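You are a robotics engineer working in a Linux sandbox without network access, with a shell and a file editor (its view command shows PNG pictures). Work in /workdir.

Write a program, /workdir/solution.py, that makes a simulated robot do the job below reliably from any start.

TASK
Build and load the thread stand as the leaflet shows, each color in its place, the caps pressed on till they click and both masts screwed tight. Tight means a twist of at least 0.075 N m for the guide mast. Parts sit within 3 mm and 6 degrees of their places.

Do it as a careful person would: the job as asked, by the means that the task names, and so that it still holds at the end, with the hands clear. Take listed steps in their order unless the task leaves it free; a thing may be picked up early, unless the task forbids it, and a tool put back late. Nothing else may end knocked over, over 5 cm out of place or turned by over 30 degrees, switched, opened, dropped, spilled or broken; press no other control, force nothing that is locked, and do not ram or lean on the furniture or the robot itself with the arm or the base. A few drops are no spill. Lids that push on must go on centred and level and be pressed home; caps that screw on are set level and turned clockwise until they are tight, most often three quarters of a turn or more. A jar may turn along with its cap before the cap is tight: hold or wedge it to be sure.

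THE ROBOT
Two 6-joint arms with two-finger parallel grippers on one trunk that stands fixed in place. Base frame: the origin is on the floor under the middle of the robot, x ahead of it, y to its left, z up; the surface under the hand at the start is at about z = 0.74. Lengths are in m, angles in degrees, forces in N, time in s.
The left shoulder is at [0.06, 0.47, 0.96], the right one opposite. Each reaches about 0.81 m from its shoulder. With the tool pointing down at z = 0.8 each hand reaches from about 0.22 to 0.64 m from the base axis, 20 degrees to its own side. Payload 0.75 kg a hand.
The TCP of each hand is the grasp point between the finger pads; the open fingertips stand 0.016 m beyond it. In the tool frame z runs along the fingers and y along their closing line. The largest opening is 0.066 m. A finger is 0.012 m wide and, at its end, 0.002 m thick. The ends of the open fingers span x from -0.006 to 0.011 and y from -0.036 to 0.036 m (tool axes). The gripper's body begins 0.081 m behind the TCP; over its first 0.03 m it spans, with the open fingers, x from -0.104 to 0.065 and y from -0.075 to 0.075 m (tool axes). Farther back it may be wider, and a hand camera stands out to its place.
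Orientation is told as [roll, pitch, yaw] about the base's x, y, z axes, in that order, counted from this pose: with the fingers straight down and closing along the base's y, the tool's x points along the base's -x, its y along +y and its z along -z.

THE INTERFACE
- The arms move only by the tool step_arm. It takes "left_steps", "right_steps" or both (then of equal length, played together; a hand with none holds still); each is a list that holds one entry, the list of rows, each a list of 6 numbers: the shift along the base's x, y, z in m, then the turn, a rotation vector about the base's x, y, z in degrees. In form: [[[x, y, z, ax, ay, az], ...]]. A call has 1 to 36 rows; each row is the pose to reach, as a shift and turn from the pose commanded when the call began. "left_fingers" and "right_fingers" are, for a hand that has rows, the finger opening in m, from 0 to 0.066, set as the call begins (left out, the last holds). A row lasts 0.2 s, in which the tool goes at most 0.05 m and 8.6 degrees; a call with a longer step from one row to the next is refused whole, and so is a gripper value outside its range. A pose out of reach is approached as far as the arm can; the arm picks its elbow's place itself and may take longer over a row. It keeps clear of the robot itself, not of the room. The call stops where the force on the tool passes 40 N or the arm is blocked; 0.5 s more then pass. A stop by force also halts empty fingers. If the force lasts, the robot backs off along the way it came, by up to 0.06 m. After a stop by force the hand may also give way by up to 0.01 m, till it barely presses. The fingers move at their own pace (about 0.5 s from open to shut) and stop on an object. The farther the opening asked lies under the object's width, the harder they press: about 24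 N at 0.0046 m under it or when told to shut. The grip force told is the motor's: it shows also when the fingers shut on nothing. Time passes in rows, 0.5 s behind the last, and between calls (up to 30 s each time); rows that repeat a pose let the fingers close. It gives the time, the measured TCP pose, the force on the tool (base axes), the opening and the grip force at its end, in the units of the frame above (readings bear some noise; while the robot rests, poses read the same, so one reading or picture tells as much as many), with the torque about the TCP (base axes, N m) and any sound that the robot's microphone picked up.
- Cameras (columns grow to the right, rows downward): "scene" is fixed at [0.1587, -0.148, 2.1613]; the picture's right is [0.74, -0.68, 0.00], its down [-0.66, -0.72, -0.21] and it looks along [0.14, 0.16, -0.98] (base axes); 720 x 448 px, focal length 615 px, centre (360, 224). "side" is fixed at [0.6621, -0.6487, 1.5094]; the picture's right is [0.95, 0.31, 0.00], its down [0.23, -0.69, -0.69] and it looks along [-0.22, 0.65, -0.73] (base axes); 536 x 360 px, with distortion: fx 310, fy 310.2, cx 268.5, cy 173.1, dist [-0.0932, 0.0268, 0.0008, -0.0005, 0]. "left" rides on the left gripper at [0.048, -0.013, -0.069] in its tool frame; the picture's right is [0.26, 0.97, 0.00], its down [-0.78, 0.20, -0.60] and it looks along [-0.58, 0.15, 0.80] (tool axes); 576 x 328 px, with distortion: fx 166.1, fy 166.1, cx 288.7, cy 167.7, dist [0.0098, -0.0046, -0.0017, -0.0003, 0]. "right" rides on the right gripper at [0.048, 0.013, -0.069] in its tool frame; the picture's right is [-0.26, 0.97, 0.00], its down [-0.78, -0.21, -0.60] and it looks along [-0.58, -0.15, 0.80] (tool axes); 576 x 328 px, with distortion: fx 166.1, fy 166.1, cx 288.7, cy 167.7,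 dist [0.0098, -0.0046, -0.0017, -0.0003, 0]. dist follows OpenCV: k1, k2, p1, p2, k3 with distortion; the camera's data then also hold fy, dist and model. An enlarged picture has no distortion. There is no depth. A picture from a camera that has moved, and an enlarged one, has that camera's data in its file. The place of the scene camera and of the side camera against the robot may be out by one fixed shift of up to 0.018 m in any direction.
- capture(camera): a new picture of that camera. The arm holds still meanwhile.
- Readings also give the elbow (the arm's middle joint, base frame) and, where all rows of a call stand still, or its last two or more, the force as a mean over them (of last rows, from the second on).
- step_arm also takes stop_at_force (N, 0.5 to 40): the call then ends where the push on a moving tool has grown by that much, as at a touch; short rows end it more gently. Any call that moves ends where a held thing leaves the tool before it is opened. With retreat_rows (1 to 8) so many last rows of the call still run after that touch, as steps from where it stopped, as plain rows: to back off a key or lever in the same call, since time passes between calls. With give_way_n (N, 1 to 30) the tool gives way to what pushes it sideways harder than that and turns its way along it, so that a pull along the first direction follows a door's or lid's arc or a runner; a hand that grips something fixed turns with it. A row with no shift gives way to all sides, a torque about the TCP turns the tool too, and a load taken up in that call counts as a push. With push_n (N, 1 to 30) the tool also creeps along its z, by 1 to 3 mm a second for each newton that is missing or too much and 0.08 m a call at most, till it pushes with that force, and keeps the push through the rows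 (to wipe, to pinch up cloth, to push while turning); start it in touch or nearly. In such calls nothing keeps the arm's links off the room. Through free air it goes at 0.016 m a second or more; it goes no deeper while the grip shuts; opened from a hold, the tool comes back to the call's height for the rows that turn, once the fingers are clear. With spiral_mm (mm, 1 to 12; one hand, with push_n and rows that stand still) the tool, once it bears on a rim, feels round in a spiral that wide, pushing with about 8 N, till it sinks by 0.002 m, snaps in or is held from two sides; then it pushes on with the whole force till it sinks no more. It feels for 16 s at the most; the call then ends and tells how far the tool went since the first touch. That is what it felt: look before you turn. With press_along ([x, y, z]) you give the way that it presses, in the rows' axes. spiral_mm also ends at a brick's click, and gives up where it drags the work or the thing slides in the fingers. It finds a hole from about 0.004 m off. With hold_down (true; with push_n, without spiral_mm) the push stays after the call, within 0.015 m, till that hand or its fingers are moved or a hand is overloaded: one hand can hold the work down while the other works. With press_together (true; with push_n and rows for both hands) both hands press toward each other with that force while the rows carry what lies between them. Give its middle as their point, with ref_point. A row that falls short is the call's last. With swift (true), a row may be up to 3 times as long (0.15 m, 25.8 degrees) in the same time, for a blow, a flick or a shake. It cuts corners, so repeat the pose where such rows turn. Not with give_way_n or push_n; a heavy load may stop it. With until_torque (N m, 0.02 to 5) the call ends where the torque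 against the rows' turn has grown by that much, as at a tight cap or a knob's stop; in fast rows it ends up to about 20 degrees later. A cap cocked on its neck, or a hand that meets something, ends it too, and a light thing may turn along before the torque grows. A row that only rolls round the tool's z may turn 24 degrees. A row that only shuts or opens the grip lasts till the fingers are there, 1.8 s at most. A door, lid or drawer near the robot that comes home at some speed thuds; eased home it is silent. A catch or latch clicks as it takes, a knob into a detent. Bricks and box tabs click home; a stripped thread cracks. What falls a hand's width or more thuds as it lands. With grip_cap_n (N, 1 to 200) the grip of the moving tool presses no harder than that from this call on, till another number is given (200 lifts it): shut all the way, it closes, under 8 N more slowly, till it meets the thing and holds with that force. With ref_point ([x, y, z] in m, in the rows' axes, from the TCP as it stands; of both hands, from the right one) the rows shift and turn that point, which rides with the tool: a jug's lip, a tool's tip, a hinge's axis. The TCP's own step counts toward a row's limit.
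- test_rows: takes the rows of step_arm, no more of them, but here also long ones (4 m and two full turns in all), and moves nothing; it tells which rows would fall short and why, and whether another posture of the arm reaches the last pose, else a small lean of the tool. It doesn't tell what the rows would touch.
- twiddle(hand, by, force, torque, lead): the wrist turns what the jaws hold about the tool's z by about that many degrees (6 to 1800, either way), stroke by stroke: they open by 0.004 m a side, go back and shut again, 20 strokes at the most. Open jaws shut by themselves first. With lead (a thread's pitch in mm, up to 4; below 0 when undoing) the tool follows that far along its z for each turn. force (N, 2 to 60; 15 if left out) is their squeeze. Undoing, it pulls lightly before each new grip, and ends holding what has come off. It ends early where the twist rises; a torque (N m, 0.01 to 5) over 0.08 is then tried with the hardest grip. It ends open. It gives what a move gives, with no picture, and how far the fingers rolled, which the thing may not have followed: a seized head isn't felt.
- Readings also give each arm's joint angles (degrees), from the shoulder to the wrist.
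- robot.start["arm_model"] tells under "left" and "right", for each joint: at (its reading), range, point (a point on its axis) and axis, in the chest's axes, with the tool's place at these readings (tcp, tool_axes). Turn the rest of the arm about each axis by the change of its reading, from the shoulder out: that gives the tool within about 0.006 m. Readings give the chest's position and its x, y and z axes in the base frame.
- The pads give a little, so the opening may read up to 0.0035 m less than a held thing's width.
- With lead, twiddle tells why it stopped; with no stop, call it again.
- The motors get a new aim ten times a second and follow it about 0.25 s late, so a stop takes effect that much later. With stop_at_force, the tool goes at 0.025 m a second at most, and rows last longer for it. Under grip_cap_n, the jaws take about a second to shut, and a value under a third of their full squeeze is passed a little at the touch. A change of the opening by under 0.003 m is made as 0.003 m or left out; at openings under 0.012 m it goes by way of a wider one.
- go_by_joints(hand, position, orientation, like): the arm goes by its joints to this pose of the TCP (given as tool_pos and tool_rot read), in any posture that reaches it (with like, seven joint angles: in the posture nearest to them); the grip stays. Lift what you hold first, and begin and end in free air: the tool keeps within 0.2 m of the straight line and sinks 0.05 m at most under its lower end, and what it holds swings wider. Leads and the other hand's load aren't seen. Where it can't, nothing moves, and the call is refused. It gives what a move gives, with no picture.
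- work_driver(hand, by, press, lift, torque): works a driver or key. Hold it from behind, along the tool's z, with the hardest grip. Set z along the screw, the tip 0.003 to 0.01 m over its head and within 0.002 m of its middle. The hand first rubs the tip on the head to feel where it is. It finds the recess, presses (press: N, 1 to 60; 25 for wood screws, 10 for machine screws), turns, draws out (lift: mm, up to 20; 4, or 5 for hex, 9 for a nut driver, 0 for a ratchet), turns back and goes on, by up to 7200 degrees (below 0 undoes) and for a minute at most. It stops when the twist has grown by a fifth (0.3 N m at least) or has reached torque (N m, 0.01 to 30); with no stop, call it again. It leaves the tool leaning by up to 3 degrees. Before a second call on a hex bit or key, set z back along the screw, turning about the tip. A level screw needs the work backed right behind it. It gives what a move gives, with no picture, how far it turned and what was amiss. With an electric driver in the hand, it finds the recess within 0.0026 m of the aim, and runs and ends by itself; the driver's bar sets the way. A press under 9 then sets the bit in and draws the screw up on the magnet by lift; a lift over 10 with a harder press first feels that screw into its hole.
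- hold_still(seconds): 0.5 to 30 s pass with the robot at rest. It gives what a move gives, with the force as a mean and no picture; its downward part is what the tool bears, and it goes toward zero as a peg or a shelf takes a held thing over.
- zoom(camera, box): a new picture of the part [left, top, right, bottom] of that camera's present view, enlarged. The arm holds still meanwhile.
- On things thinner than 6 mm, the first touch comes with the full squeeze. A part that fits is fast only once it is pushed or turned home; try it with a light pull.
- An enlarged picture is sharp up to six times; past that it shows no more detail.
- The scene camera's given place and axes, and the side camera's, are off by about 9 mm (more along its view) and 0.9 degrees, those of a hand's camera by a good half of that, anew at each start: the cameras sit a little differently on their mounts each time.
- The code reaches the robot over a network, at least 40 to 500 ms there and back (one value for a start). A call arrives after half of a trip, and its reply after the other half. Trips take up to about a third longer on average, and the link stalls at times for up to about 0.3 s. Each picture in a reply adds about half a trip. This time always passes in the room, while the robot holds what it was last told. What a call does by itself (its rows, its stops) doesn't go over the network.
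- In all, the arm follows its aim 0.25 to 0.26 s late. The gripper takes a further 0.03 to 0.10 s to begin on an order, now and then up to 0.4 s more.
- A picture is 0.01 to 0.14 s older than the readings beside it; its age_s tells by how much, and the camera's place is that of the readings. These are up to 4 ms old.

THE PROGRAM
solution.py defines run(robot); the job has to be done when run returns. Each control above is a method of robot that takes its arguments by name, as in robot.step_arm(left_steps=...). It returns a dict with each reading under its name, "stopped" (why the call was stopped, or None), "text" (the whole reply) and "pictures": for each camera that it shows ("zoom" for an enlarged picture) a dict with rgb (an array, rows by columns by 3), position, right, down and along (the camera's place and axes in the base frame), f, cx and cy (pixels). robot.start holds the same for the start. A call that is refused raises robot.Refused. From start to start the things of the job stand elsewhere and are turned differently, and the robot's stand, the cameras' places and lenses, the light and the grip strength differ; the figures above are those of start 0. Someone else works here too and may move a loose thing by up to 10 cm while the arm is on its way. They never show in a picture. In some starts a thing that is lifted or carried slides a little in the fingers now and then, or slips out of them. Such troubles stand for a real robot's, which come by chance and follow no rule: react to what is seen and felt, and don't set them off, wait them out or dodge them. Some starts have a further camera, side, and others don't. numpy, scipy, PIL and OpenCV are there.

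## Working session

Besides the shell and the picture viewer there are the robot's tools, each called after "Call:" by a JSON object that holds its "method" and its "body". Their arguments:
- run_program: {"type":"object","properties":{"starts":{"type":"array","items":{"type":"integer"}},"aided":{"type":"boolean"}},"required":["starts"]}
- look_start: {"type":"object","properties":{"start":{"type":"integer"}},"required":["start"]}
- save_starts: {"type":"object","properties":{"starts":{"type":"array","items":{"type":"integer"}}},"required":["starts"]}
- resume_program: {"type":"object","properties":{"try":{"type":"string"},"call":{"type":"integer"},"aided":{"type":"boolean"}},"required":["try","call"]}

Start 0 reads:
clock: 0.0
left_tool_pos: [0.3369, 0.1102, 1.0185]
left_tool_rot: [0.6, 0.5, 0.0]
left_ft_force: [2.0, 0.2, 0.5]
left_torque: [-0.01, -0.03, 0.01]
left_width: 0.0659
left_gripper_force: 0.1
left_joint angles: [52.4, 19.7, 0.0, 71.1, 0.1, 90.0, 52.3]
left_elbow: [0.1559, 0.3459, 1.222]
right_tool_pos: [0.3304, -0.1272, 0.9955]
right_tool_rot: [-0.6, 0.4, 0.1]
right_ft_force: [-0.8, -0.4, 0.3]
right_torque: [0.0, 0.02, -0.02]
right_width: 0.0659
right_gripper_force: 0.0
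right_joint angles: [51.8, 16.3, 0.0, 80.7, -0.1, 83.8, 51.6]
right_elbow: [0.147, -0.359, 1.2311]
chest position: [-0.0001, -0.0001, 0.96]
chest axes: [[1.0, 0.0, 0.0], [0.0, 1.0, 0.0], [0.0, 0.0, 1.0]]
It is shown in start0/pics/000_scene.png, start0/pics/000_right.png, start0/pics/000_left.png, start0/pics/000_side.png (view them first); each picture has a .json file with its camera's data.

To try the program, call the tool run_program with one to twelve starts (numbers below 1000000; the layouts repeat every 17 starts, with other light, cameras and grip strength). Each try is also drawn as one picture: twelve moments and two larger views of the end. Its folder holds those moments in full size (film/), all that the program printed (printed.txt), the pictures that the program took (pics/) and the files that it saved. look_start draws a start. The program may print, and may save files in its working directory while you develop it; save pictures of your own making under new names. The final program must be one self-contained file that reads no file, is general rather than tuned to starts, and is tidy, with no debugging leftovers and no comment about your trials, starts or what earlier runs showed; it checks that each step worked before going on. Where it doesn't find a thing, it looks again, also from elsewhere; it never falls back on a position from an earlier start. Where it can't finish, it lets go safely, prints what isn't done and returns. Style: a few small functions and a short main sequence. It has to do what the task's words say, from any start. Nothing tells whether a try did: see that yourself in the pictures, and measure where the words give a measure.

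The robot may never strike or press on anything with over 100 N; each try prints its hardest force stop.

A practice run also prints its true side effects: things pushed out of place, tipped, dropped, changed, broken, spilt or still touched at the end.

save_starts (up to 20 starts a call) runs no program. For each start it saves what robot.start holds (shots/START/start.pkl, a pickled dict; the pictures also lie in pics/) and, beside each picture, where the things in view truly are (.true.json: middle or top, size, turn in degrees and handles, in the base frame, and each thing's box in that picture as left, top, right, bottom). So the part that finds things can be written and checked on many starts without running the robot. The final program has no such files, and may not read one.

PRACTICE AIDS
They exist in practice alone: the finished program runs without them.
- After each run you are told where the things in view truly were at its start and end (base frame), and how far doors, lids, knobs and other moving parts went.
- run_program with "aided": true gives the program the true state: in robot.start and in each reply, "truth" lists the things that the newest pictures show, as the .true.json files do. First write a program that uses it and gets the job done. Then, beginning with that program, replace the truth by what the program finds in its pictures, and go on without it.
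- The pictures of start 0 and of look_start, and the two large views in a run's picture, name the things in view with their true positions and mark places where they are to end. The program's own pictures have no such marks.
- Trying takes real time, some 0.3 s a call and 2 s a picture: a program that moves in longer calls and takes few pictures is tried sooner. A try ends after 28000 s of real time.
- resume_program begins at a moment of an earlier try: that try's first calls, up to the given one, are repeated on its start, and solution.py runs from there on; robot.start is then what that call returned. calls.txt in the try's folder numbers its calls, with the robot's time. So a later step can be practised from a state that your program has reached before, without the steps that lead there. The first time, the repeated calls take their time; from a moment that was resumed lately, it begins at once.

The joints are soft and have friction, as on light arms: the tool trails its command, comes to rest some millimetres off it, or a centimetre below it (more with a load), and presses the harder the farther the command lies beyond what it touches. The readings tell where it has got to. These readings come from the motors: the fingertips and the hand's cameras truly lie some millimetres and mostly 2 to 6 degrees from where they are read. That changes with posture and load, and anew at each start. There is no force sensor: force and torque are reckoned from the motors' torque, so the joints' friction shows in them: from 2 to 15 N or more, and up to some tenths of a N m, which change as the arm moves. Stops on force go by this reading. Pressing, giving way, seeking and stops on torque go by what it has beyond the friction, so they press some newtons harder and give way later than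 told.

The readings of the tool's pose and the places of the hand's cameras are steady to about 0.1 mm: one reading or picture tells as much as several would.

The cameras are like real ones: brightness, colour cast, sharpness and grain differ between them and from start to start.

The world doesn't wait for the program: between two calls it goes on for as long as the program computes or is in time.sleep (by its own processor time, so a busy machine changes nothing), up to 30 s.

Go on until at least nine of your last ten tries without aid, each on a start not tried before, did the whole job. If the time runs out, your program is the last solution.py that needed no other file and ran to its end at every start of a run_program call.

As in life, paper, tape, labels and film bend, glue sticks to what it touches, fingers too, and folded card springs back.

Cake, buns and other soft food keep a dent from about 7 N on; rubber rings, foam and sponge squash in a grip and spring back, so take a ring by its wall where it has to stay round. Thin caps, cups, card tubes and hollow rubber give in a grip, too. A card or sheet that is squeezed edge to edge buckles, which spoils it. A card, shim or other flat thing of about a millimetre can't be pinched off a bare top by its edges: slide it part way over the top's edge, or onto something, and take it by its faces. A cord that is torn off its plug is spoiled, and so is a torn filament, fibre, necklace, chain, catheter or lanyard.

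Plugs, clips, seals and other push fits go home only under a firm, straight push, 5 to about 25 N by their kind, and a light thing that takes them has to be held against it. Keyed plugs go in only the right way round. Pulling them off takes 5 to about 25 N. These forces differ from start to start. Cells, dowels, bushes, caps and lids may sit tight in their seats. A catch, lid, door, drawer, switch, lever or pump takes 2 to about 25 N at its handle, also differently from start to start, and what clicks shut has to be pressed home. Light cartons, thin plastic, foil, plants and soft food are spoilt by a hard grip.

```bash
cd /workdir; ls -laR . | head -50; cat start0/pics/*.json | head -200; nproc; free -g; python3 -V; pip list 2>/dev/null
```

```text
.:
total 16
drwxr-xr-x  4 agent agent 4096 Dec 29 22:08 .
drwxr-xr-x 22 root  root  4096 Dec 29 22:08 ..
drwxr-xr-x  2 agent agent 4096 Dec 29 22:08 pics
drwxr-xr-x  3 agent agent 4096 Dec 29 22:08 start0

./pics:
total 8
drwxr-xr-x 2 agent agent 4096 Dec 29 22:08 .
drwxr-xr-x 4 agent agent 4096 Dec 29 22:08 ..

./start0:
total 12
drwxr-xr-x 3 agent agent 4096 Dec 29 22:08 .
drwxr-xr-x 4 agent agent 4096 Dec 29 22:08 ..
drwxr-xr-x 2 agent agent 4096 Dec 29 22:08 pics

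./start0/pics:
total 1396
drwxr-xr-x 2 agent agent   4096 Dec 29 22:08 .
drwxr-xr-x 3 agent agent   4096 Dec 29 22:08 ..
-rw-r--r-- 1 agent agent    277 Jan  1  1970 000_left.json
-rw-r--r-- 1 agent agent 314030 Jan  1  1970 000_left.png
-rw-r--r-- 1 agent agent    276 Jan  1  1970 000_right.json
-rw-r--r-- 1 agent agent 232991 Jan  1  1970 000_right.png
-rw-r--r-- 1 agent agent    198 Jan  1  1970 000_scene.json
-rw-r--r-- 1 agent agent 570318 Jan  1  1970 000_scene.png
-rw-r--r-- 1 agent agent    277 Jan  1  1970 000_side.json
-rw-r--r-- 1 agent agent 279942 Jan  1  1970 000_side.png
{"position": [0.2887, 0.097, 1.0879], "right": [-0.2556, 0.9667, 0.0143], "down": [0.7812, 0.1978, 0.5922], "along": [0.5696, 0.1624, -0.8057], "f": 166.1, "cx": 288.7, "cy": 167.7, "fy": 166.1, "dist": [0.0098, -0.0046, -0.0017, -0.0003, 0], "model": "radial", "age_s": 0.117}{"position": [0.2832, -0.1147, 1.066], "right": [0.2543, 0.9671, -0.01], "down": [0.7796, -0.1989, 0.5939], "along": [0.5723, -0.1588, -0.8045], "f": 166.1, "cx": 288.7, "cy": 167.7, "fy": 166.1, "dist": [0.0098, -0.0046, -0.0017, -0.0003, 0], "model": "radial", "age_s": 0.1}{"position": [0.1587, -0.148, 2.1613], "right": [0.7362, -0.6767, 0.0], "down": [-0.6615, -0.7197, -0.2108], "along": [0.1426, 0.1552, -0.9775], "f": 615.4, "cx": 360.0, "cy": 224.0, "age_s": 0.101}{"position": [0.6621, -0.6487, 1.5094], "right": [0.9493, 0.3143, 0.0], "down": [0.2286, -0.6906, -0.6862], "along": [-0.2157, 0.6514, -0.7275], "f": 310.0, "cx": 268.5, "cy": 173.1, "fy": 310.2, "dist": [-0.0932, 0.0268, 0.0008, -0.0005, 0], "model": "radial", "age_s": 0.099}2
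               total        used        free      shared  buff/cache   available
Mem:               3           0           3           0           0           3
Swap:              0           0           0
Python 3.13.15
```

View /workdir/start0/pics/000_scene.png

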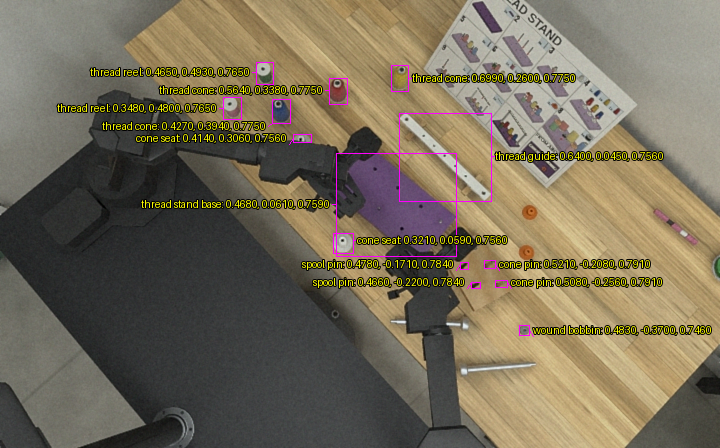

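View /workdir/start0/pics/000_right.png

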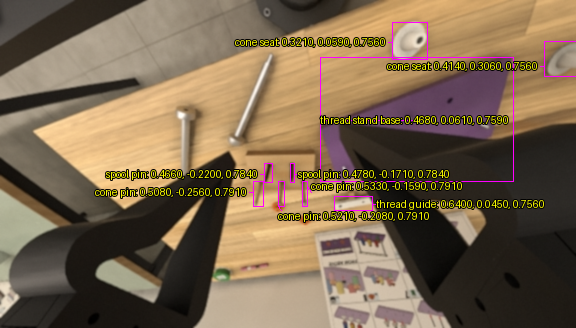

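View /workdir/start0/pics/000_left.png

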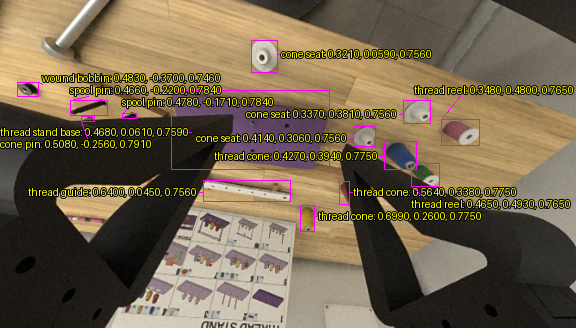

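View /workdir/start0/pics/000_side.png

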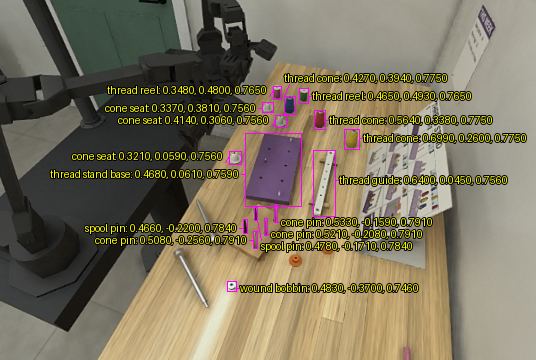

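Call:
{"method": "save_starts", "body": {"starts": [0,1,2,3,4,5,6,7,8,9,10,11,12,13,14,15,16]}}

```text
shots/0: start.pkl, pics/000_scene.true.json, pics/000_right.true.json, pics/000_left.true.json, pics/000_side.true.json
shots/1: start.pkl, pics/000_scene.true.json, pics/000_right.true.json, pics/000_left.true.json, pics/000_side.true.json
shots/2: start.pkl, pics/000_scene.true.json, pics/000_right.true.json, pics/000_left.true.json, pics/000_side.true.json
shots/3: start.pkl, pics/000_scene.true.json, pics/000_right.true.json, pics/000_left.true.json, pics/000_side.true.json
shots/4: start.pkl, pics/000_scene.true.json, pics/000_right.true.json, pics/000_left.true.json, pics/000_side.true.json
shots/5: start.pkl, pics/000_scene.true.json, pics/000_right.true.json, pics/000_left.true.json, pics/000_side.true.json
shots/6: start.pkl, pics/000_scene.true.json, pics/000_right.true.json, pics/000_left.true.json, pics/000_side.true.json
shots/7: start.pkl, pics/000_scene.true.json, pics/000_right.true.json, pics/000_left.true.json, pics/000_side.true.json
shots/8: start.pkl, pics/000_scene.true.json, pics/000_right.true.json, pics/000_left.true.json, pics/000_side.true.json
shots/9: start.pkl, pics/000_scene.true.json, pics/000_right.true.json, pics/000_left.true.json, pics/000_side.true.json
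shots/10: start.pkl, pics/000_scene.true.json, pics/000_right.true.json, pics/000_left.true.json, pics/000_side.true.json
shots/11: start.pkl, pics/000_scene.true.json, pics/000_right.true.json, pics/000_left.true.json, pics/000_side.true.json
shots/12: start.pkl, pics/000_scene.true.json, pics/000_right.true.json, pics/000_left.true.json, pics/000_side.true.json
shots/13: start.pkl, pics/000_scene.true.json, pics/000_right.true.json, pics/000_left.true.json, pics/000_side.true.json
shots/14: start.pkl, pics/000_scene.true.json, pics/000_right.true.json, pics/000_left.true.json, pics/000_side.true.json
shots/15: start.pkl, pics/000_scene.true.json, pics/000_right.true.json, pics/000_left.true.json, pics/000_side.true.json
shots/16: start.pkl, pics/000_scene.true.json, pics/000_right.true.json, pics/000_left.true.json, pics/000_side.true.json
```

```bash
cd /workdir; cat > solution.py <<'EOF'
import numpy as np, pickle
from PIL import Image
def run(robot):
    s = robot.start
    for k,v in s.items():
        if k not in ('pictures',): print(k, ':', v)
    print([a for a in dir(robot) if not a.startswith('_')])
    for i,box in enumerate([[420,0,640,190],[430,0,550,100],[480,40,640,140],[440,70,560,190],[330,100,500,270],[440,190,560,330],[380,300,560,400],[210,50,420,170]]):
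        r = robot.zoom(camera='scene', box=box)
        p = r['pictures']['zoom']
        print(r['text'], {k:v for k,v in p.items() if k!='rgb'}, p['rgb'].shape)
    for box in [[350,90,470,280],[360,100,460,190],[350,180,460,275],[230,120,350,230],[160,190,340,320],[220,80,370,160]]:
        r = robot.zoom(camera='side', box=box)
        p = r['pictures']['zoom']
        print(r['text'], {k:v for k,v in p.items() if k!='rgb'}, p['rgb'].shape)
EOF
```

```text
(no output)
```

Call:
{"method": "run_program", "body": {"starts": [0], "aided": true}}

```text
start 0: the program ran to its end; ended at 1 s after 14 calls; force stops 0; side effects: none; picture: runs/002_start0/film.png
truly, at the start (base frame, m): thread stand base middle [0.468, 0.061, 0.759], turned -84.0 degrees; cone pin middle [0.533, -0.159, 0.791], turned -104.0 degrees; cone seat middle [0.414, 0.306, 0.756], turned 6.0 degrees; thread cone middle [0.564, 0.338, 0.775], turned 146.0 degrees; cone pin middle [0.521, -0.208, 0.791], turned -104.0 degrees; cone seat middle [0.321, 0.059, 0.756], turned 83.0 degrees; thread cone middle [0.699, 0.26, 0.775], turned -1.0 degrees; cone pin middle [0.508, -0.256, 0.791], turned -104.0 degrees; cone seat middle [0.337, 0.381, 0.756], turned 1.0 degrees; thread cone middle [0.427, 0.394, 0.775], turned 168.0 degrees; spool pin middle [0.478, -0.171, 0.784], turned -104.0 degrees; thread reel middle [0.465, 0.493, 0.765], turned 62.0 degrees; spool pin middle [0.466, -0.22, 0.784], turned -104.0 degrees; thread reel middle [0.348, 0.48, 0.765], turned -20.0 degrees; wound bobbin middle [0.483, -0.37, 0.746], turned 80.0 degrees; thread guide middle [0.64, 0.045, 0.756], turned -89.0 degrees
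truly, at the end (base frame, m): thread stand base middle [0.468, 0.061, 0.759], turned -84.0 degrees; cone pin middle [0.533, -0.159, 0.791], turned -104.0 degrees; cone seat middle [0.414, 0.306, 0.756], turned 6.0 degrees; thread cone middle [0.564, 0.338, 0.775], turned 146.0 degrees; cone pin middle [0.521, -0.208, 0.791], turned -104.0 degrees; cone seat middle [0.321, 0.059, 0.756], turned 83.0 degrees; thread cone middle [0.699, 0.26, 0.775], turned -1.0 degrees; cone pin middle [0.508, -0.256, 0.791], turned -104.0 degrees; cone seat middle [0.337, 0.381, 0.756], turned 1.0 degrees; thread cone middle [0.427, 0.394, 0.775], turned 168.0 degrees; spool pin middle [0.478, -0.171, 0.784], turned -104.0 degrees; thread reel middle [0.465, 0.493, 0.765], turned 62.0 degrees; spool pin middle [0.466, -0.22, 0.784], turned -104.0 degrees; thread reel middle [0.348, 0.48, 0.765], turned -20.0 degrees; wound bobbin middle [0.483, -0.37, 0.746], turned 80.0 degrees; thread guide middle [0.64, 0.045, 0.756], turned -89.0 degrees
, -0.7197, -0.2108]), 'along': array([ 0.1426,  0.1552, -0.9775]), 'f': 1969.4, 'cx': -88.0, 'cy': 108.8, 'age_s': 0.106} (448, 720, 3)
4.00 times; it has an f, cx and cy of its own {'position': array([ 0.1587, -0.148 ,  2.1613]), 'right': array([ 0.7362, -0.6767,  0.    ]), 'down': array([-0.6615, -0.7197, -0.2108]), 'along': array([ 0.1426,  0.1552, -0.9775]), 'f': 2461.7, 'cx': -80.0, 'cy': -280.0, 'age_s': 0.105} (448, 720, 3)
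3.43 times; it has an f, cx and cy of its own {'position': array([ 0.1587, -0.148 ,  2.1613]), 'right': array([ 0.7362, -0.6767,  0.    ]), 'down': array([-0.6615, -0.7197, -0.2108]), 'along': array([ 0.1426,  0.1552, -0.9775]), 'f': 2110.1, 'cx': 514.3, 'cy': 614.9, 'age_s': 0.105} (448, 720, 3)
1.80 times; it has an f, cx and cy of its own {'position': array([ 0.6621, -0.6487,  1.5094]), 'right': array([0.9493, 0.3143, 0.    ]), 'down': array([ 0.2286, -0.6906, -0.6862]), 'along': array([-0.2157,  0.6514, -0.7275]), 'f': 557.1, 'cx': 4.2, 'cy': 156.2, 'age_s': 0.103} (357, 536, 3)
3.82 times; it has an f, cx and cy of its own {'position': array([ 0.6621, -0.6487,  1.5094]), 'right': array([0.9493, 0.3143, 0.    ]), 'down': array([ 0.2286, -0.6906, -0.6862]), 'along': array([-0.2157,  0.6514, -0.7275]), 'f': 1184.2, 'cx': -289.1, 'cy': 290.9, 'age_s': 0.093} (357, 536, 3)
3.60 times; it has an f, cx and cy of its own {'position': array([ 0.6621, -0.6487,  1.5094]), 'right': array([0.9493, 0.3143, 0.    ]), 'down': array([ 0.2286, -0.6906, -0.6862]), 'along': array([-0.2157,  0.6514, -0.7275]), 'f': 1115.9, 'cx': -239.8, 'cy': -25.0, 'age_s': 0.116} (357, 536, 3)
3.22 times; it has an f, cx and cy of its own {'position': array([ 0.6621, -0.6487,  1.5094]), 'right': array([0.9493, 0.3143, 0.    ]), 'down': array([ 0.2286, -0.6906, -0.6862]), 'along': array([-0.2157,  0.6514, -0.7275]), 'f': 998.0, 'cx': 197.6, 'cy': 172.6, 'age_s': 0.116} (357, 536, 3)
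2.66 times; it has an f, cx and cy of its own {'position': array([ 0.6621, -0.6487,  1.5094]), 'right': array([0.9493, 0.3143, 0.    ]), 'down': array([ 0.2286, -0.6906, -0.6862]), 'along': array([-0.2157,  0.6514, -0.7275]), 'f': 825.0, 'cx': 318.9, 'cy': -45.1, 'age_s': 0.105} (357, 536, 3)
3.52 times; it has an f, cx and cy of its own {'position': array([ 0.6621, -0.6487,  1.5094]), 'right': array([0.9493, 0.3143, 0.    ]), 'down': array([ 0.2286, -0.6906, -0.6862]), 'along': array([-0.2157,  0.6514, -0.7275]), 'f': 1089.9, 'cx': 172.2, 'cy': 368.4, 'age_s': 0.105} (357, 536, 3)
```

```bash
cd /workdir; ls -R runs | head -80; cat runs/002_start0/printed.txt | head -60 | cut -c1-3000; cat shots/0/pics/000_scene.true.json
```

```text
runs:
002_start0

runs/002_start0:
calls.txt
film
film.png
pics
printed.txt
solution.py

runs/002_start0/film:
00_0s.png
01_0s.png
02_0s.png
03_0s.png
04_0s.png
05_0s.png
06_1s.png
07_1s.png
08_1s.png
09_1s.png
10_1s.png
11_1s.png

runs/002_start0/pics:
000_left.json
000_left.png
000_right.json
000_right.png
000_scene.json
000_scene.png
000_side.json
000_side.png
001_zoom.json
001_zoom.png
002_zoom.json
002_zoom.png
003_zoom.json
003_zoom.png
004_zoom.json
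004_zoom.png
005_zoom.json
005_zoom.png
006_zoom.json
006_zoom.png
007_zoom.json
007_zoom.png
008_zoom.json
008_zoom.png
009_zoom.json
009_zoom.png
010_zoom.json
010_zoom.png
011_zoom.json
011_zoom.png
012_zoom.json
012_zoom.png
013_zoom.json
013_zoom.png
014_zoom.json
014_zoom.png
stopped : None
text : clock: 0.0
left_tool_pos: [0.3369, 0.1102, 1.0185]
left_tool_rot: [0.6, 0.5, 0.0]
left_ft_force: [2.0, 0.2, 0.5]
left_torque: [-0.01, -0.03, 0.01]
left_width: 0.0659
left_gripper_force: 0.1
left_joint angles: [52.4, 19.7, 0.0, 71.1, 0.1, 90.0, 52.3]
left_elbow: [0.1559, 0.3459, 1.222]
right_tool_pos: [0.3304, -0.1272, 0.9955]
right_tool_rot: [-0.6, 0.4, 0.1]
right_ft_force: [-0.8, -0.4, 0.3]
right_torque: [0.0, 0.02, -0.02]
right_width: 0.0659
right_gripper_force: 0.0
right_joint angles: [51.8, 16.3, 0.0, 80.7, -0.1, 83.8, 51.6]
right_elbow: [0.147, -0.359, 1.2311]
chest position: [-0.0001, -0.0001, 0.96]
chest axes: [[1.0, 0.0, 0.0], [0.0, 1.0, 0.0], [0.0, 0.0, 1.0]]
clock : 0.0
left_tool_pos : [0.3369, 0.1102, 1.0185]
left_tool_rot : [0.6, 0.5, 0.0]
left_ft_force : [2.0, 0.2, 0.5]
left_torque : [-0.01, -0.03, 0.01]
left_width : 0.0659
left_gripper_force : 0.1
left_joint angles : [52.4, 19.7, 0.0, 71.1, 0.1, 90.0, 52.3]
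left_elbow : [0.1559, 0.3459, 1.222]
right_tool_pos : [0.3304, -0.1272, 0.9955]
right_tool_rot : [-0.6, 0.4, 0.1]
right_ft_force : [-0.8, -0.4, 0.3]
right_torque : [0.0, 0.02, -0.02]
right_width : 0.0659
right_gripper_force : 0.0
right_joint angles : [51.8, 16.3, 0.0, 80.7, -0.1, 83.8, 51.6]
right_elbow : [0.147, -0.359, 1.2311]
chest position : [-0.0001, -0.0001, 0.96]
chest axes : [[1.0, 0.0, 0.0], [0.0, 1.0, 0.0], [0.0, 0.0, 1.0]]
truth : [{'name': 'thread stand base', 'centre': [0.468, 0.061, 0.759], 'size': [0.3, 0.14, 0.038], 'yaw': -84.0, 'tilt': 0, 'foot_top_z': [0.74, 0.778]}, {'name': 'cone pin', 'centre': [0.533, -0.159, 0.791], 'size': [0.008, 0.008, 0.09], 'yaw': -104.0, 'tilt': 0, 'foot_top_z': [0.746, 0.836]}, {'name': 'cone seat', 'centre': [0.414, 0.306, 0.756], 'size': [0.046, 0.046, 0.032], 'yaw': 6.0, 'tilt': 0, 'foot_top_z': [0.74, 0.772]}, {'name': 'thread cone', 'centre': [0.564, 0.338, 0.775], 'size': [0.043, 0.041, 0.07], 'yaw': 146.0, 'tilt': 0, 'foot_top_z': [0.74, 0.81]}, {'name': 'cone pin', 'centre': [0.521, -0.208, 0.791], 'size': [0.008, 0.008, 0.09], 'yaw': -104.0, 'tilt': 0, 'foot_top_z': [0.746, 0.836]}, {'name': 'cone seat', 'centre': [0.321, 0.059, 0.756], 'size': [0.046, 0.046, 0.032], 'yaw': 83.0, 'tilt': 0, 'foot_top_z': [0.74, 0.772]}, {'name': 'thread cone', 'centre': [0.699, 0.26, 0.775], 'size': [0.043, 0.041, 0.07], 'yaw': -1.0, 'tilt': 0, 'foot_top_z': [0.74, 0.81]}, {'name': 'cone pin', 'centre': [0.508, -0.256, 0.791], 'size': [0.008, 0.008, 0.09], 'yaw': -104.0, 'tilt': 0, 'foot_top_z': [0.746, 0.836]}, {'name': 'cone seat', 'centre': [0.337, 0.381, 0.756], 'size': [0.046, 0.046, 0.032], 'yaw': 1.0, 'tilt': 0, 'foot_top_z': [0.74, 0.772]}, {'name': 'thread cone', 'centre': [0.427, 0.394, 0.775], 'size': [0.043, 0.041, 0.07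], 'yaw': 168.0, 'tilt': 0, 'foot_top_z': [0.74, 0.81]}, {'name': 'spool pin', 'centre': [0.478, -0.171, 0.784], 'size': [0.008, 0.008, 0.076], 'yaw': -104.0, 'tilt': 0, 'foot_top_z': [0.746, 0.822]}, {'name': 'thread reel', 'centre': [0.465, 0.493, 0.765], 'size': [0.034, 0.032, 0.05], 'yaw': 62.0, 'tilt': 0, 'foot_top_z': [0.74, 0.79]}, {'name': 'spool pin', 'centre': [0.466, -0.22, 0.784], 'size': [0.008, 0.008, 0.076], 'yaw': -104.0, 'tilt': 0, 'foot_top_z': [0.746, 0.822]}, {'name': 'thread reel', 'centre': [0.348, 0.48, 0.765], 'size': [0.034, 0.032, 0.05], 'yaw': -20.0, 'tilt': 0, 'foot_top_z': [0.74, 0.79]}, {'name': 'wound bobbin', 'centre': [0.483, -0.37, 0.746], 'size': [0.021, 0.02, 0.012], 'yaw': 80.0, 'tilt': 0, 'foot_top_z': [0.74, 0.752]}, {'name': 'thread guide', 'centre': [0.64, 0.045, 0.756], 'size': [0.284, 0.022, 0.009], 'yaw': -89.0, 'tilt': 0, 'foot_top_z': [0.752, 0.761]}]
arm_model : {'left': {'at': [52.4, 19.66, 0.0, 71.13, 0.1, 90.05, 52.32], 'range': [[-175.0, 175.0], [-104.0, 70.0], [0.0, 0.0], [2.0, 178.0], [-175.0, 175.0], [-105.0, 126.0], [-175.0, 175.0]], 'point': [[0.06, 0.47, -0.0481], [0.06, 0.47, 0.0], [0.06, 0.47, 0.0], [0.1558, 0.3456, 0.2625], [0.2778, 0.1872, 0.2597], [0.3388, 0.1079, 0.2583], [0.3378, 0.1091, 0.1536]], 'axis': [[0.0, 0.0, -1.0], [0.7923, 0.6102, 0.0], [0.0, 0.0, 0.0], [0.7923, 0.6102, 0.0], [-0.6101, 0.7922, 0.0138], [0.7922, 0.6102, -0.0017], [0.0103, -0.0106, 0.9999]], 'slides': [False, False, False, False, False, False, False], 'tcp': [0.3369, 0.1101, 0.0586], 'tool_axes': [[-1.0, 0.0005, 0.0095], [0.0006, 0.9999, 0.0106], [-0.0095, 0.0106, -0.9999]]}, 'right': {'at': [51.77, 16.26, 0.0, 80.68, -0.05, 83.79, 51.65], 'range': [[-175.0, 175.0], [-104.0, 70.0], [0.0, 0.0], [2.0, 178.0], [-175.0, 175.0], [-105.0,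 126.0], [-175.0, 175.0]], 'point': [[0.06, -0.47, -0.048], [0.06, -0.47, 0.0], [0.06, -0.47, 0.0], [0.1473, -0.3591, 0.2713], [0.2702, -0.2031, 0.2472], [0.3316, -0.1252, 0.2351], [0.3309, -0.1263, 0.1304]], 'axis': [[0.0, 0.0, 1.0], [-0.7856, 0.6188, 0.0], [0.0, 0.0, 0.0], [-0.7856, 0.6188, 0.0], [0.6142, 0.7798, -0.1208], [-0.7856, 0.6187, -0.0009], [-0.0072, -0.0105, -0.9999]], 'slides': [False, False, False, False, False, False, False], 'tcp': [0.3303, -0.1273, 0.0354], 'tool_axes': [[-1.0, -0.0015, 0.0064], [-0.0016, 0.9999, -0.0105], [-0.0064, -0.0105, -0.9999]]}}
['Refused', 'start']
2.36 times; it has an f, cx and cy of its own {'position': array([ 0.1587, -0.148 ,  2.1613]), 'right': array([ 0.7362, -0.6767,  0.    ]), 'down': array([-0.6615, -0.7197, -0.2108]), 'along': array([ 0.1426,  0.1552, -0.9775]), 'f': 1451.1, 'cx': -40.8, 'cy': 528.2, 'age_s': 0.094} (448, 720, 3)
4.48 times; it has an f, cx and cy of its own {'position': array([ 0.1587, -0.148 ,  2.1613]), 'right': array([ 0.7362, -0.6767,  0.    ]), 'down': array([-0.6615, -0.7197, -0.2108]), 'along': array([ 0.1426,  0.1552, -0.9775]), 'f': 2757.1, 'cx': -222.4, 'cy': 1003.5, 'age_s': 0.093} (448, 720, 3)
4.48 times; it has an f, cx and cy of its own {'position': array([ 0.1587, -0.148 ,  2.1613]), 'right': array([ 0.7362, -0.6767,  0.    ]), 'down': array([-0.6615, -0.7197, -0.2108]), 'along': array([ 0.1426,  0.1552, -0.9775]), 'f': 2757.1, 'cx': -536.0, 'cy': 824.3, 'age_s': 0.083} (448, 720, 3)
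3.73 times; it has an f, cx and cy of its own {'position': array([ 0.1587, -0.148 ,  2.1613]), 'right': array([ 0.7362, -0.6767,  0.    ]), 'down': array([-0.6615, -0.7197, -0.2108]), 'along': array([ 0.1426,  0.1552, -0.9775]), 'f': 2297.6, 'cx': -162.7, 'cy': 574.9, 'age_s': 0.083} (448, 720, 3)
2.64 times; it has an f, cx and cy of its own {'position': array([ 0.1587, -0.148 ,  2.1613]), 'right': array([ 0.7362, -0.6767,  0.    ]), 'down': array([-0.6615, -0.7197, -0.2108]), 'along': array([ 0.1426,  0.1552, -0.9775]), 'f': 1621.9, 'cx': 215.1, 'cy': 326.8, 'age_s': 0.083} (448, 720, 3)
3.20 times; it has an f, cx and cy of its own {'position': array([ 0.1587, -0.148 ,  2.1613]), 'right': array([ 0.7362, -0.6767,  0.    ]), 'down': array([-0.6615, -0.7197, -0.2108]), 'along': array([ 0.1426,  0.1552, -0.9775]), 'f': 1969.4, 'cx': -88.0, 'cy': 108.8, 'age_s': 0.106} (448, 720, 3)
4.00 times; it has an f, cx and cy of its own {'position': array([ 0.1587, -0.148 ,  2.1613]), 'right': array([ 0.7362, -0.6767,  0.    ]), 'down': array([-0.6615, -0.7197, -0.2108]), 'along': array([ 0.1426,  0.1552, -0.9775]), 'f': 2461.7, 'cx': -80.0, 'cy': -280.0, 'age_s': 0.105} (448, 720, 3)
3.43 times; it has an f, cx and cy of its own {'position': array([ 0.1587, -0.148 ,  2.1613]), 'right': array([ 0.7362, -0.6767,  0.    ]), 'down': array([-0.6615, -0.7197, -0.2108]), 'along': array([ 0.1426,  0.1552, -0.9775]), 'f': 2110.1, 'cx': 514.3, 'cy': 614.9, 'age_s': 0.105} (448, 720, 3)
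1.80 times; it has an f, cx and cy of its own {'position': array([ 0.6621, -0.6487,  1.5094]), 'right': array([0.9493, 0.3143, 0.    ]), 'down': array([ 0.2286, -0.6906, -0.6862]), 'along': array([-0.2157,  0.6514, -0.7275]), 'f': 557.1, 'cx': 4.2, 'cy': 156.2, 'age_s': 0.103} (357, 536, 3)
3.82 times; it has an f, cx and cy of its own {'position': array([ 0.6621, -0.6487,  1.5094]), 'right': array([0.9493, 0.3143, 0.    ]), 'down': array([ 0.2286, -0.6906, -0.6862]), 'along': array([-0.2157,  0.6514, -0.7275]), 'f': 1184.2, 'cx': -289.1, 'cy': 290.9, 'age_s': 0.093} (357, 536, 3)
3.60 times; it has an f, cx and cy of its own {'position': array([ 0.6621, -0.6487,  1.5094]), 'right': array([0.9493, 0.3143, 0.    ]), 'down': array([ 0.2286, -0.6906, -0.6862]), 'along': array([-0.2157,  0.6514, -0.7275]), 'f': 1115.9, 'cx': -239.8, 'cy': -25.0, 'age_s': 0.116} (357, 536, 3)
3.22 times; it has an f, cx and cy of its own {'position': array([ 0.6621, -0.6487,  1.5094]), 'right': array([0.9493, 0.3143, 0.    ]), 'down': array([ 0.2286, -0.6906, -0.6862]), 'along': array([-0.2157,  0.6514, -0.7275]), 'f': 998.0, 'cx': 197.6, 'cy': 172.6, 'age_s': 0.116} (357, 536, 3)
2.66 times; it has an f, cx and cy of its own {'position': array([ 0.6621, -0.6487,  1.5094]), 'right': array([0.9493, 0.3143, 0.    ]), 'down': array([ 0.2286, -0.6906, -0.6862]), 'along': array([-0.2157,  0.6514, -0.7275]), 'f': 825.0, 'cx': 318.9, 'cy': -45.1, 'age_s': 0.105} (357, 536, 3)
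3.52 times; it has an f, cx and cy of its own {'position': array([ 0.6621, -0.6487,  1.5094]), 'right': array([0.9493, 0.3143, 0.    ]), 'down': array([ 0.2286, -0.6906, -0.6862]), 'along': array([-0.2157,  0.6514, -0.7275]), 'f': 1089.9, 'cx': 172.2, 'cy': 368.4, 'age_s': 0.105} (357, 536, 3)
{"time_s": 0.0, "things": [{"name": "thread stand base", "centre": [0.468, 0.061, 0.759], "size": [0.3, 0.14, 0.038], "yaw": -84.0, "tilt": 0, "foot_top_z": [0.74, 0.778], "box": [336, 153, 456, 256]}, {"name": "cone pin", "centre": [0.533, -0.159, 0.791], "size": [0.008, 0.008, 0.09], "yaw": -104.0, "tilt": 0, "foot_top_z": [0.746, 0.836]}, {"name": "cone seat", "centre": [0.414, 0.306, 0.756], "size": [0.046, 0.046, 0.032], "yaw": 6.0, "tilt": 0, "foot_top_z": [0.74, 0.772], "box": [293, 134, 311, 142]}, {"name": "thread cone", "centre": [0.564, 0.338, 0.775], "size": [0.043, 0.041, 0.07], "yaw": 146.0, "tilt": 0, "foot_top_z": [0.74, 0.81], "box": [329, 78, 347, 104]}, {"name": "cone pin", "centre": [0.521, -0.208, 0.791], "size": [0.008, 0.008, 0.09], "yaw": -104.0, "tilt": 0, "foot_top_z": [0.746, 0.836], "box": [484, 260, 495, 268]}, {"name": "cone seat", "centre": [0.321, 0.059, 0.756], "size": [0.046, 0.046, 0.032], "yaw": 83.0, "tilt": 0, "foot_top_z": [0.74, 0.772], "box": [333, 233, 353, 253]}, {"name": "thread cone", "centre": [0.699, 0.26, 0.775], "size": [0.043, 0.041, 0.07], "yaw": -1.0, "tilt": 0, "foot_top_z": [0.74, 0.81], "box": [391, 65, 408, 91]}, {"name": "cone pin", "centre": [0.508, -0.256, 0.791], "size": [0.008, 0.008, 0.09], "yaw": -104.0, "tilt": 0, "foot_top_z": [0.746, 0.836], "box": [495, 280, 507, 287]}, {"name": "cone seat", "centre": [0.337, 0.381, 0.756], "size": [0.046, 0.046, 0.032], "yaw": 1.0, "tilt": 0, "foot_top_z": [0.74, 0.772]}, {"name":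 "thread cone", "centre": [0.427, 0.394, 0.775], "size": [0.043, 0.041, 0.07], "yaw": 168.0, "tilt": 0, "foot_top_z": [0.74, 0.81], "box": [272, 99, 290, 123]}, {"name": "spool pin", "centre": [0.478, -0.171, 0.784], "size": [0.008, 0.008, 0.076], "yaw": -104.0, "tilt": 0, "foot_top_z": [0.746, 0.822], "box": [460, 262, 468, 269]}, {"name": "thread reel", "centre": [0.465, 0.493, 0.765], "size": [0.034, 0.032, 0.05], "yaw": 62.0, "tilt": 0, "foot_top_z": [0.74, 0.79], "box": [256, 62, 273, 84]}, {"name": "spool pin", "centre": [0.466, -0.22, 0.784], "size": [0.008, 0.008, 0.076], "yaw": -104.0, "tilt": 0, "foot_top_z": [0.746, 0.822], "box": [471, 282, 480, 288]}, {"name": "thread reel", "centre": [0.348, 0.48, 0.765], "size": [0.034, 0.032, 0.05], "yaw": -20.0, "tilt": 0, "foot_top_z": [0.74, 0.79], "box": [223, 97, 241, 119]}, {"name": "wound bobbin", "centre": [0.483, -0.37, 0.746], "size": [0.021, 0.02, 0.012], "yaw": 80.0, "tilt": 0, "foot_top_z": [0.74, 0.752], "box": [519, 325, 529, 335]}, {"name": "thread guide", "centre": [0.64, 0.045, 0.756], "size": [0.284, 0.022, 0.009], "yaw": -89.0, "tilt": 0, "foot_top_z": [0.752, 0.761], "box": [399, 113, 491, 201]}]}
```

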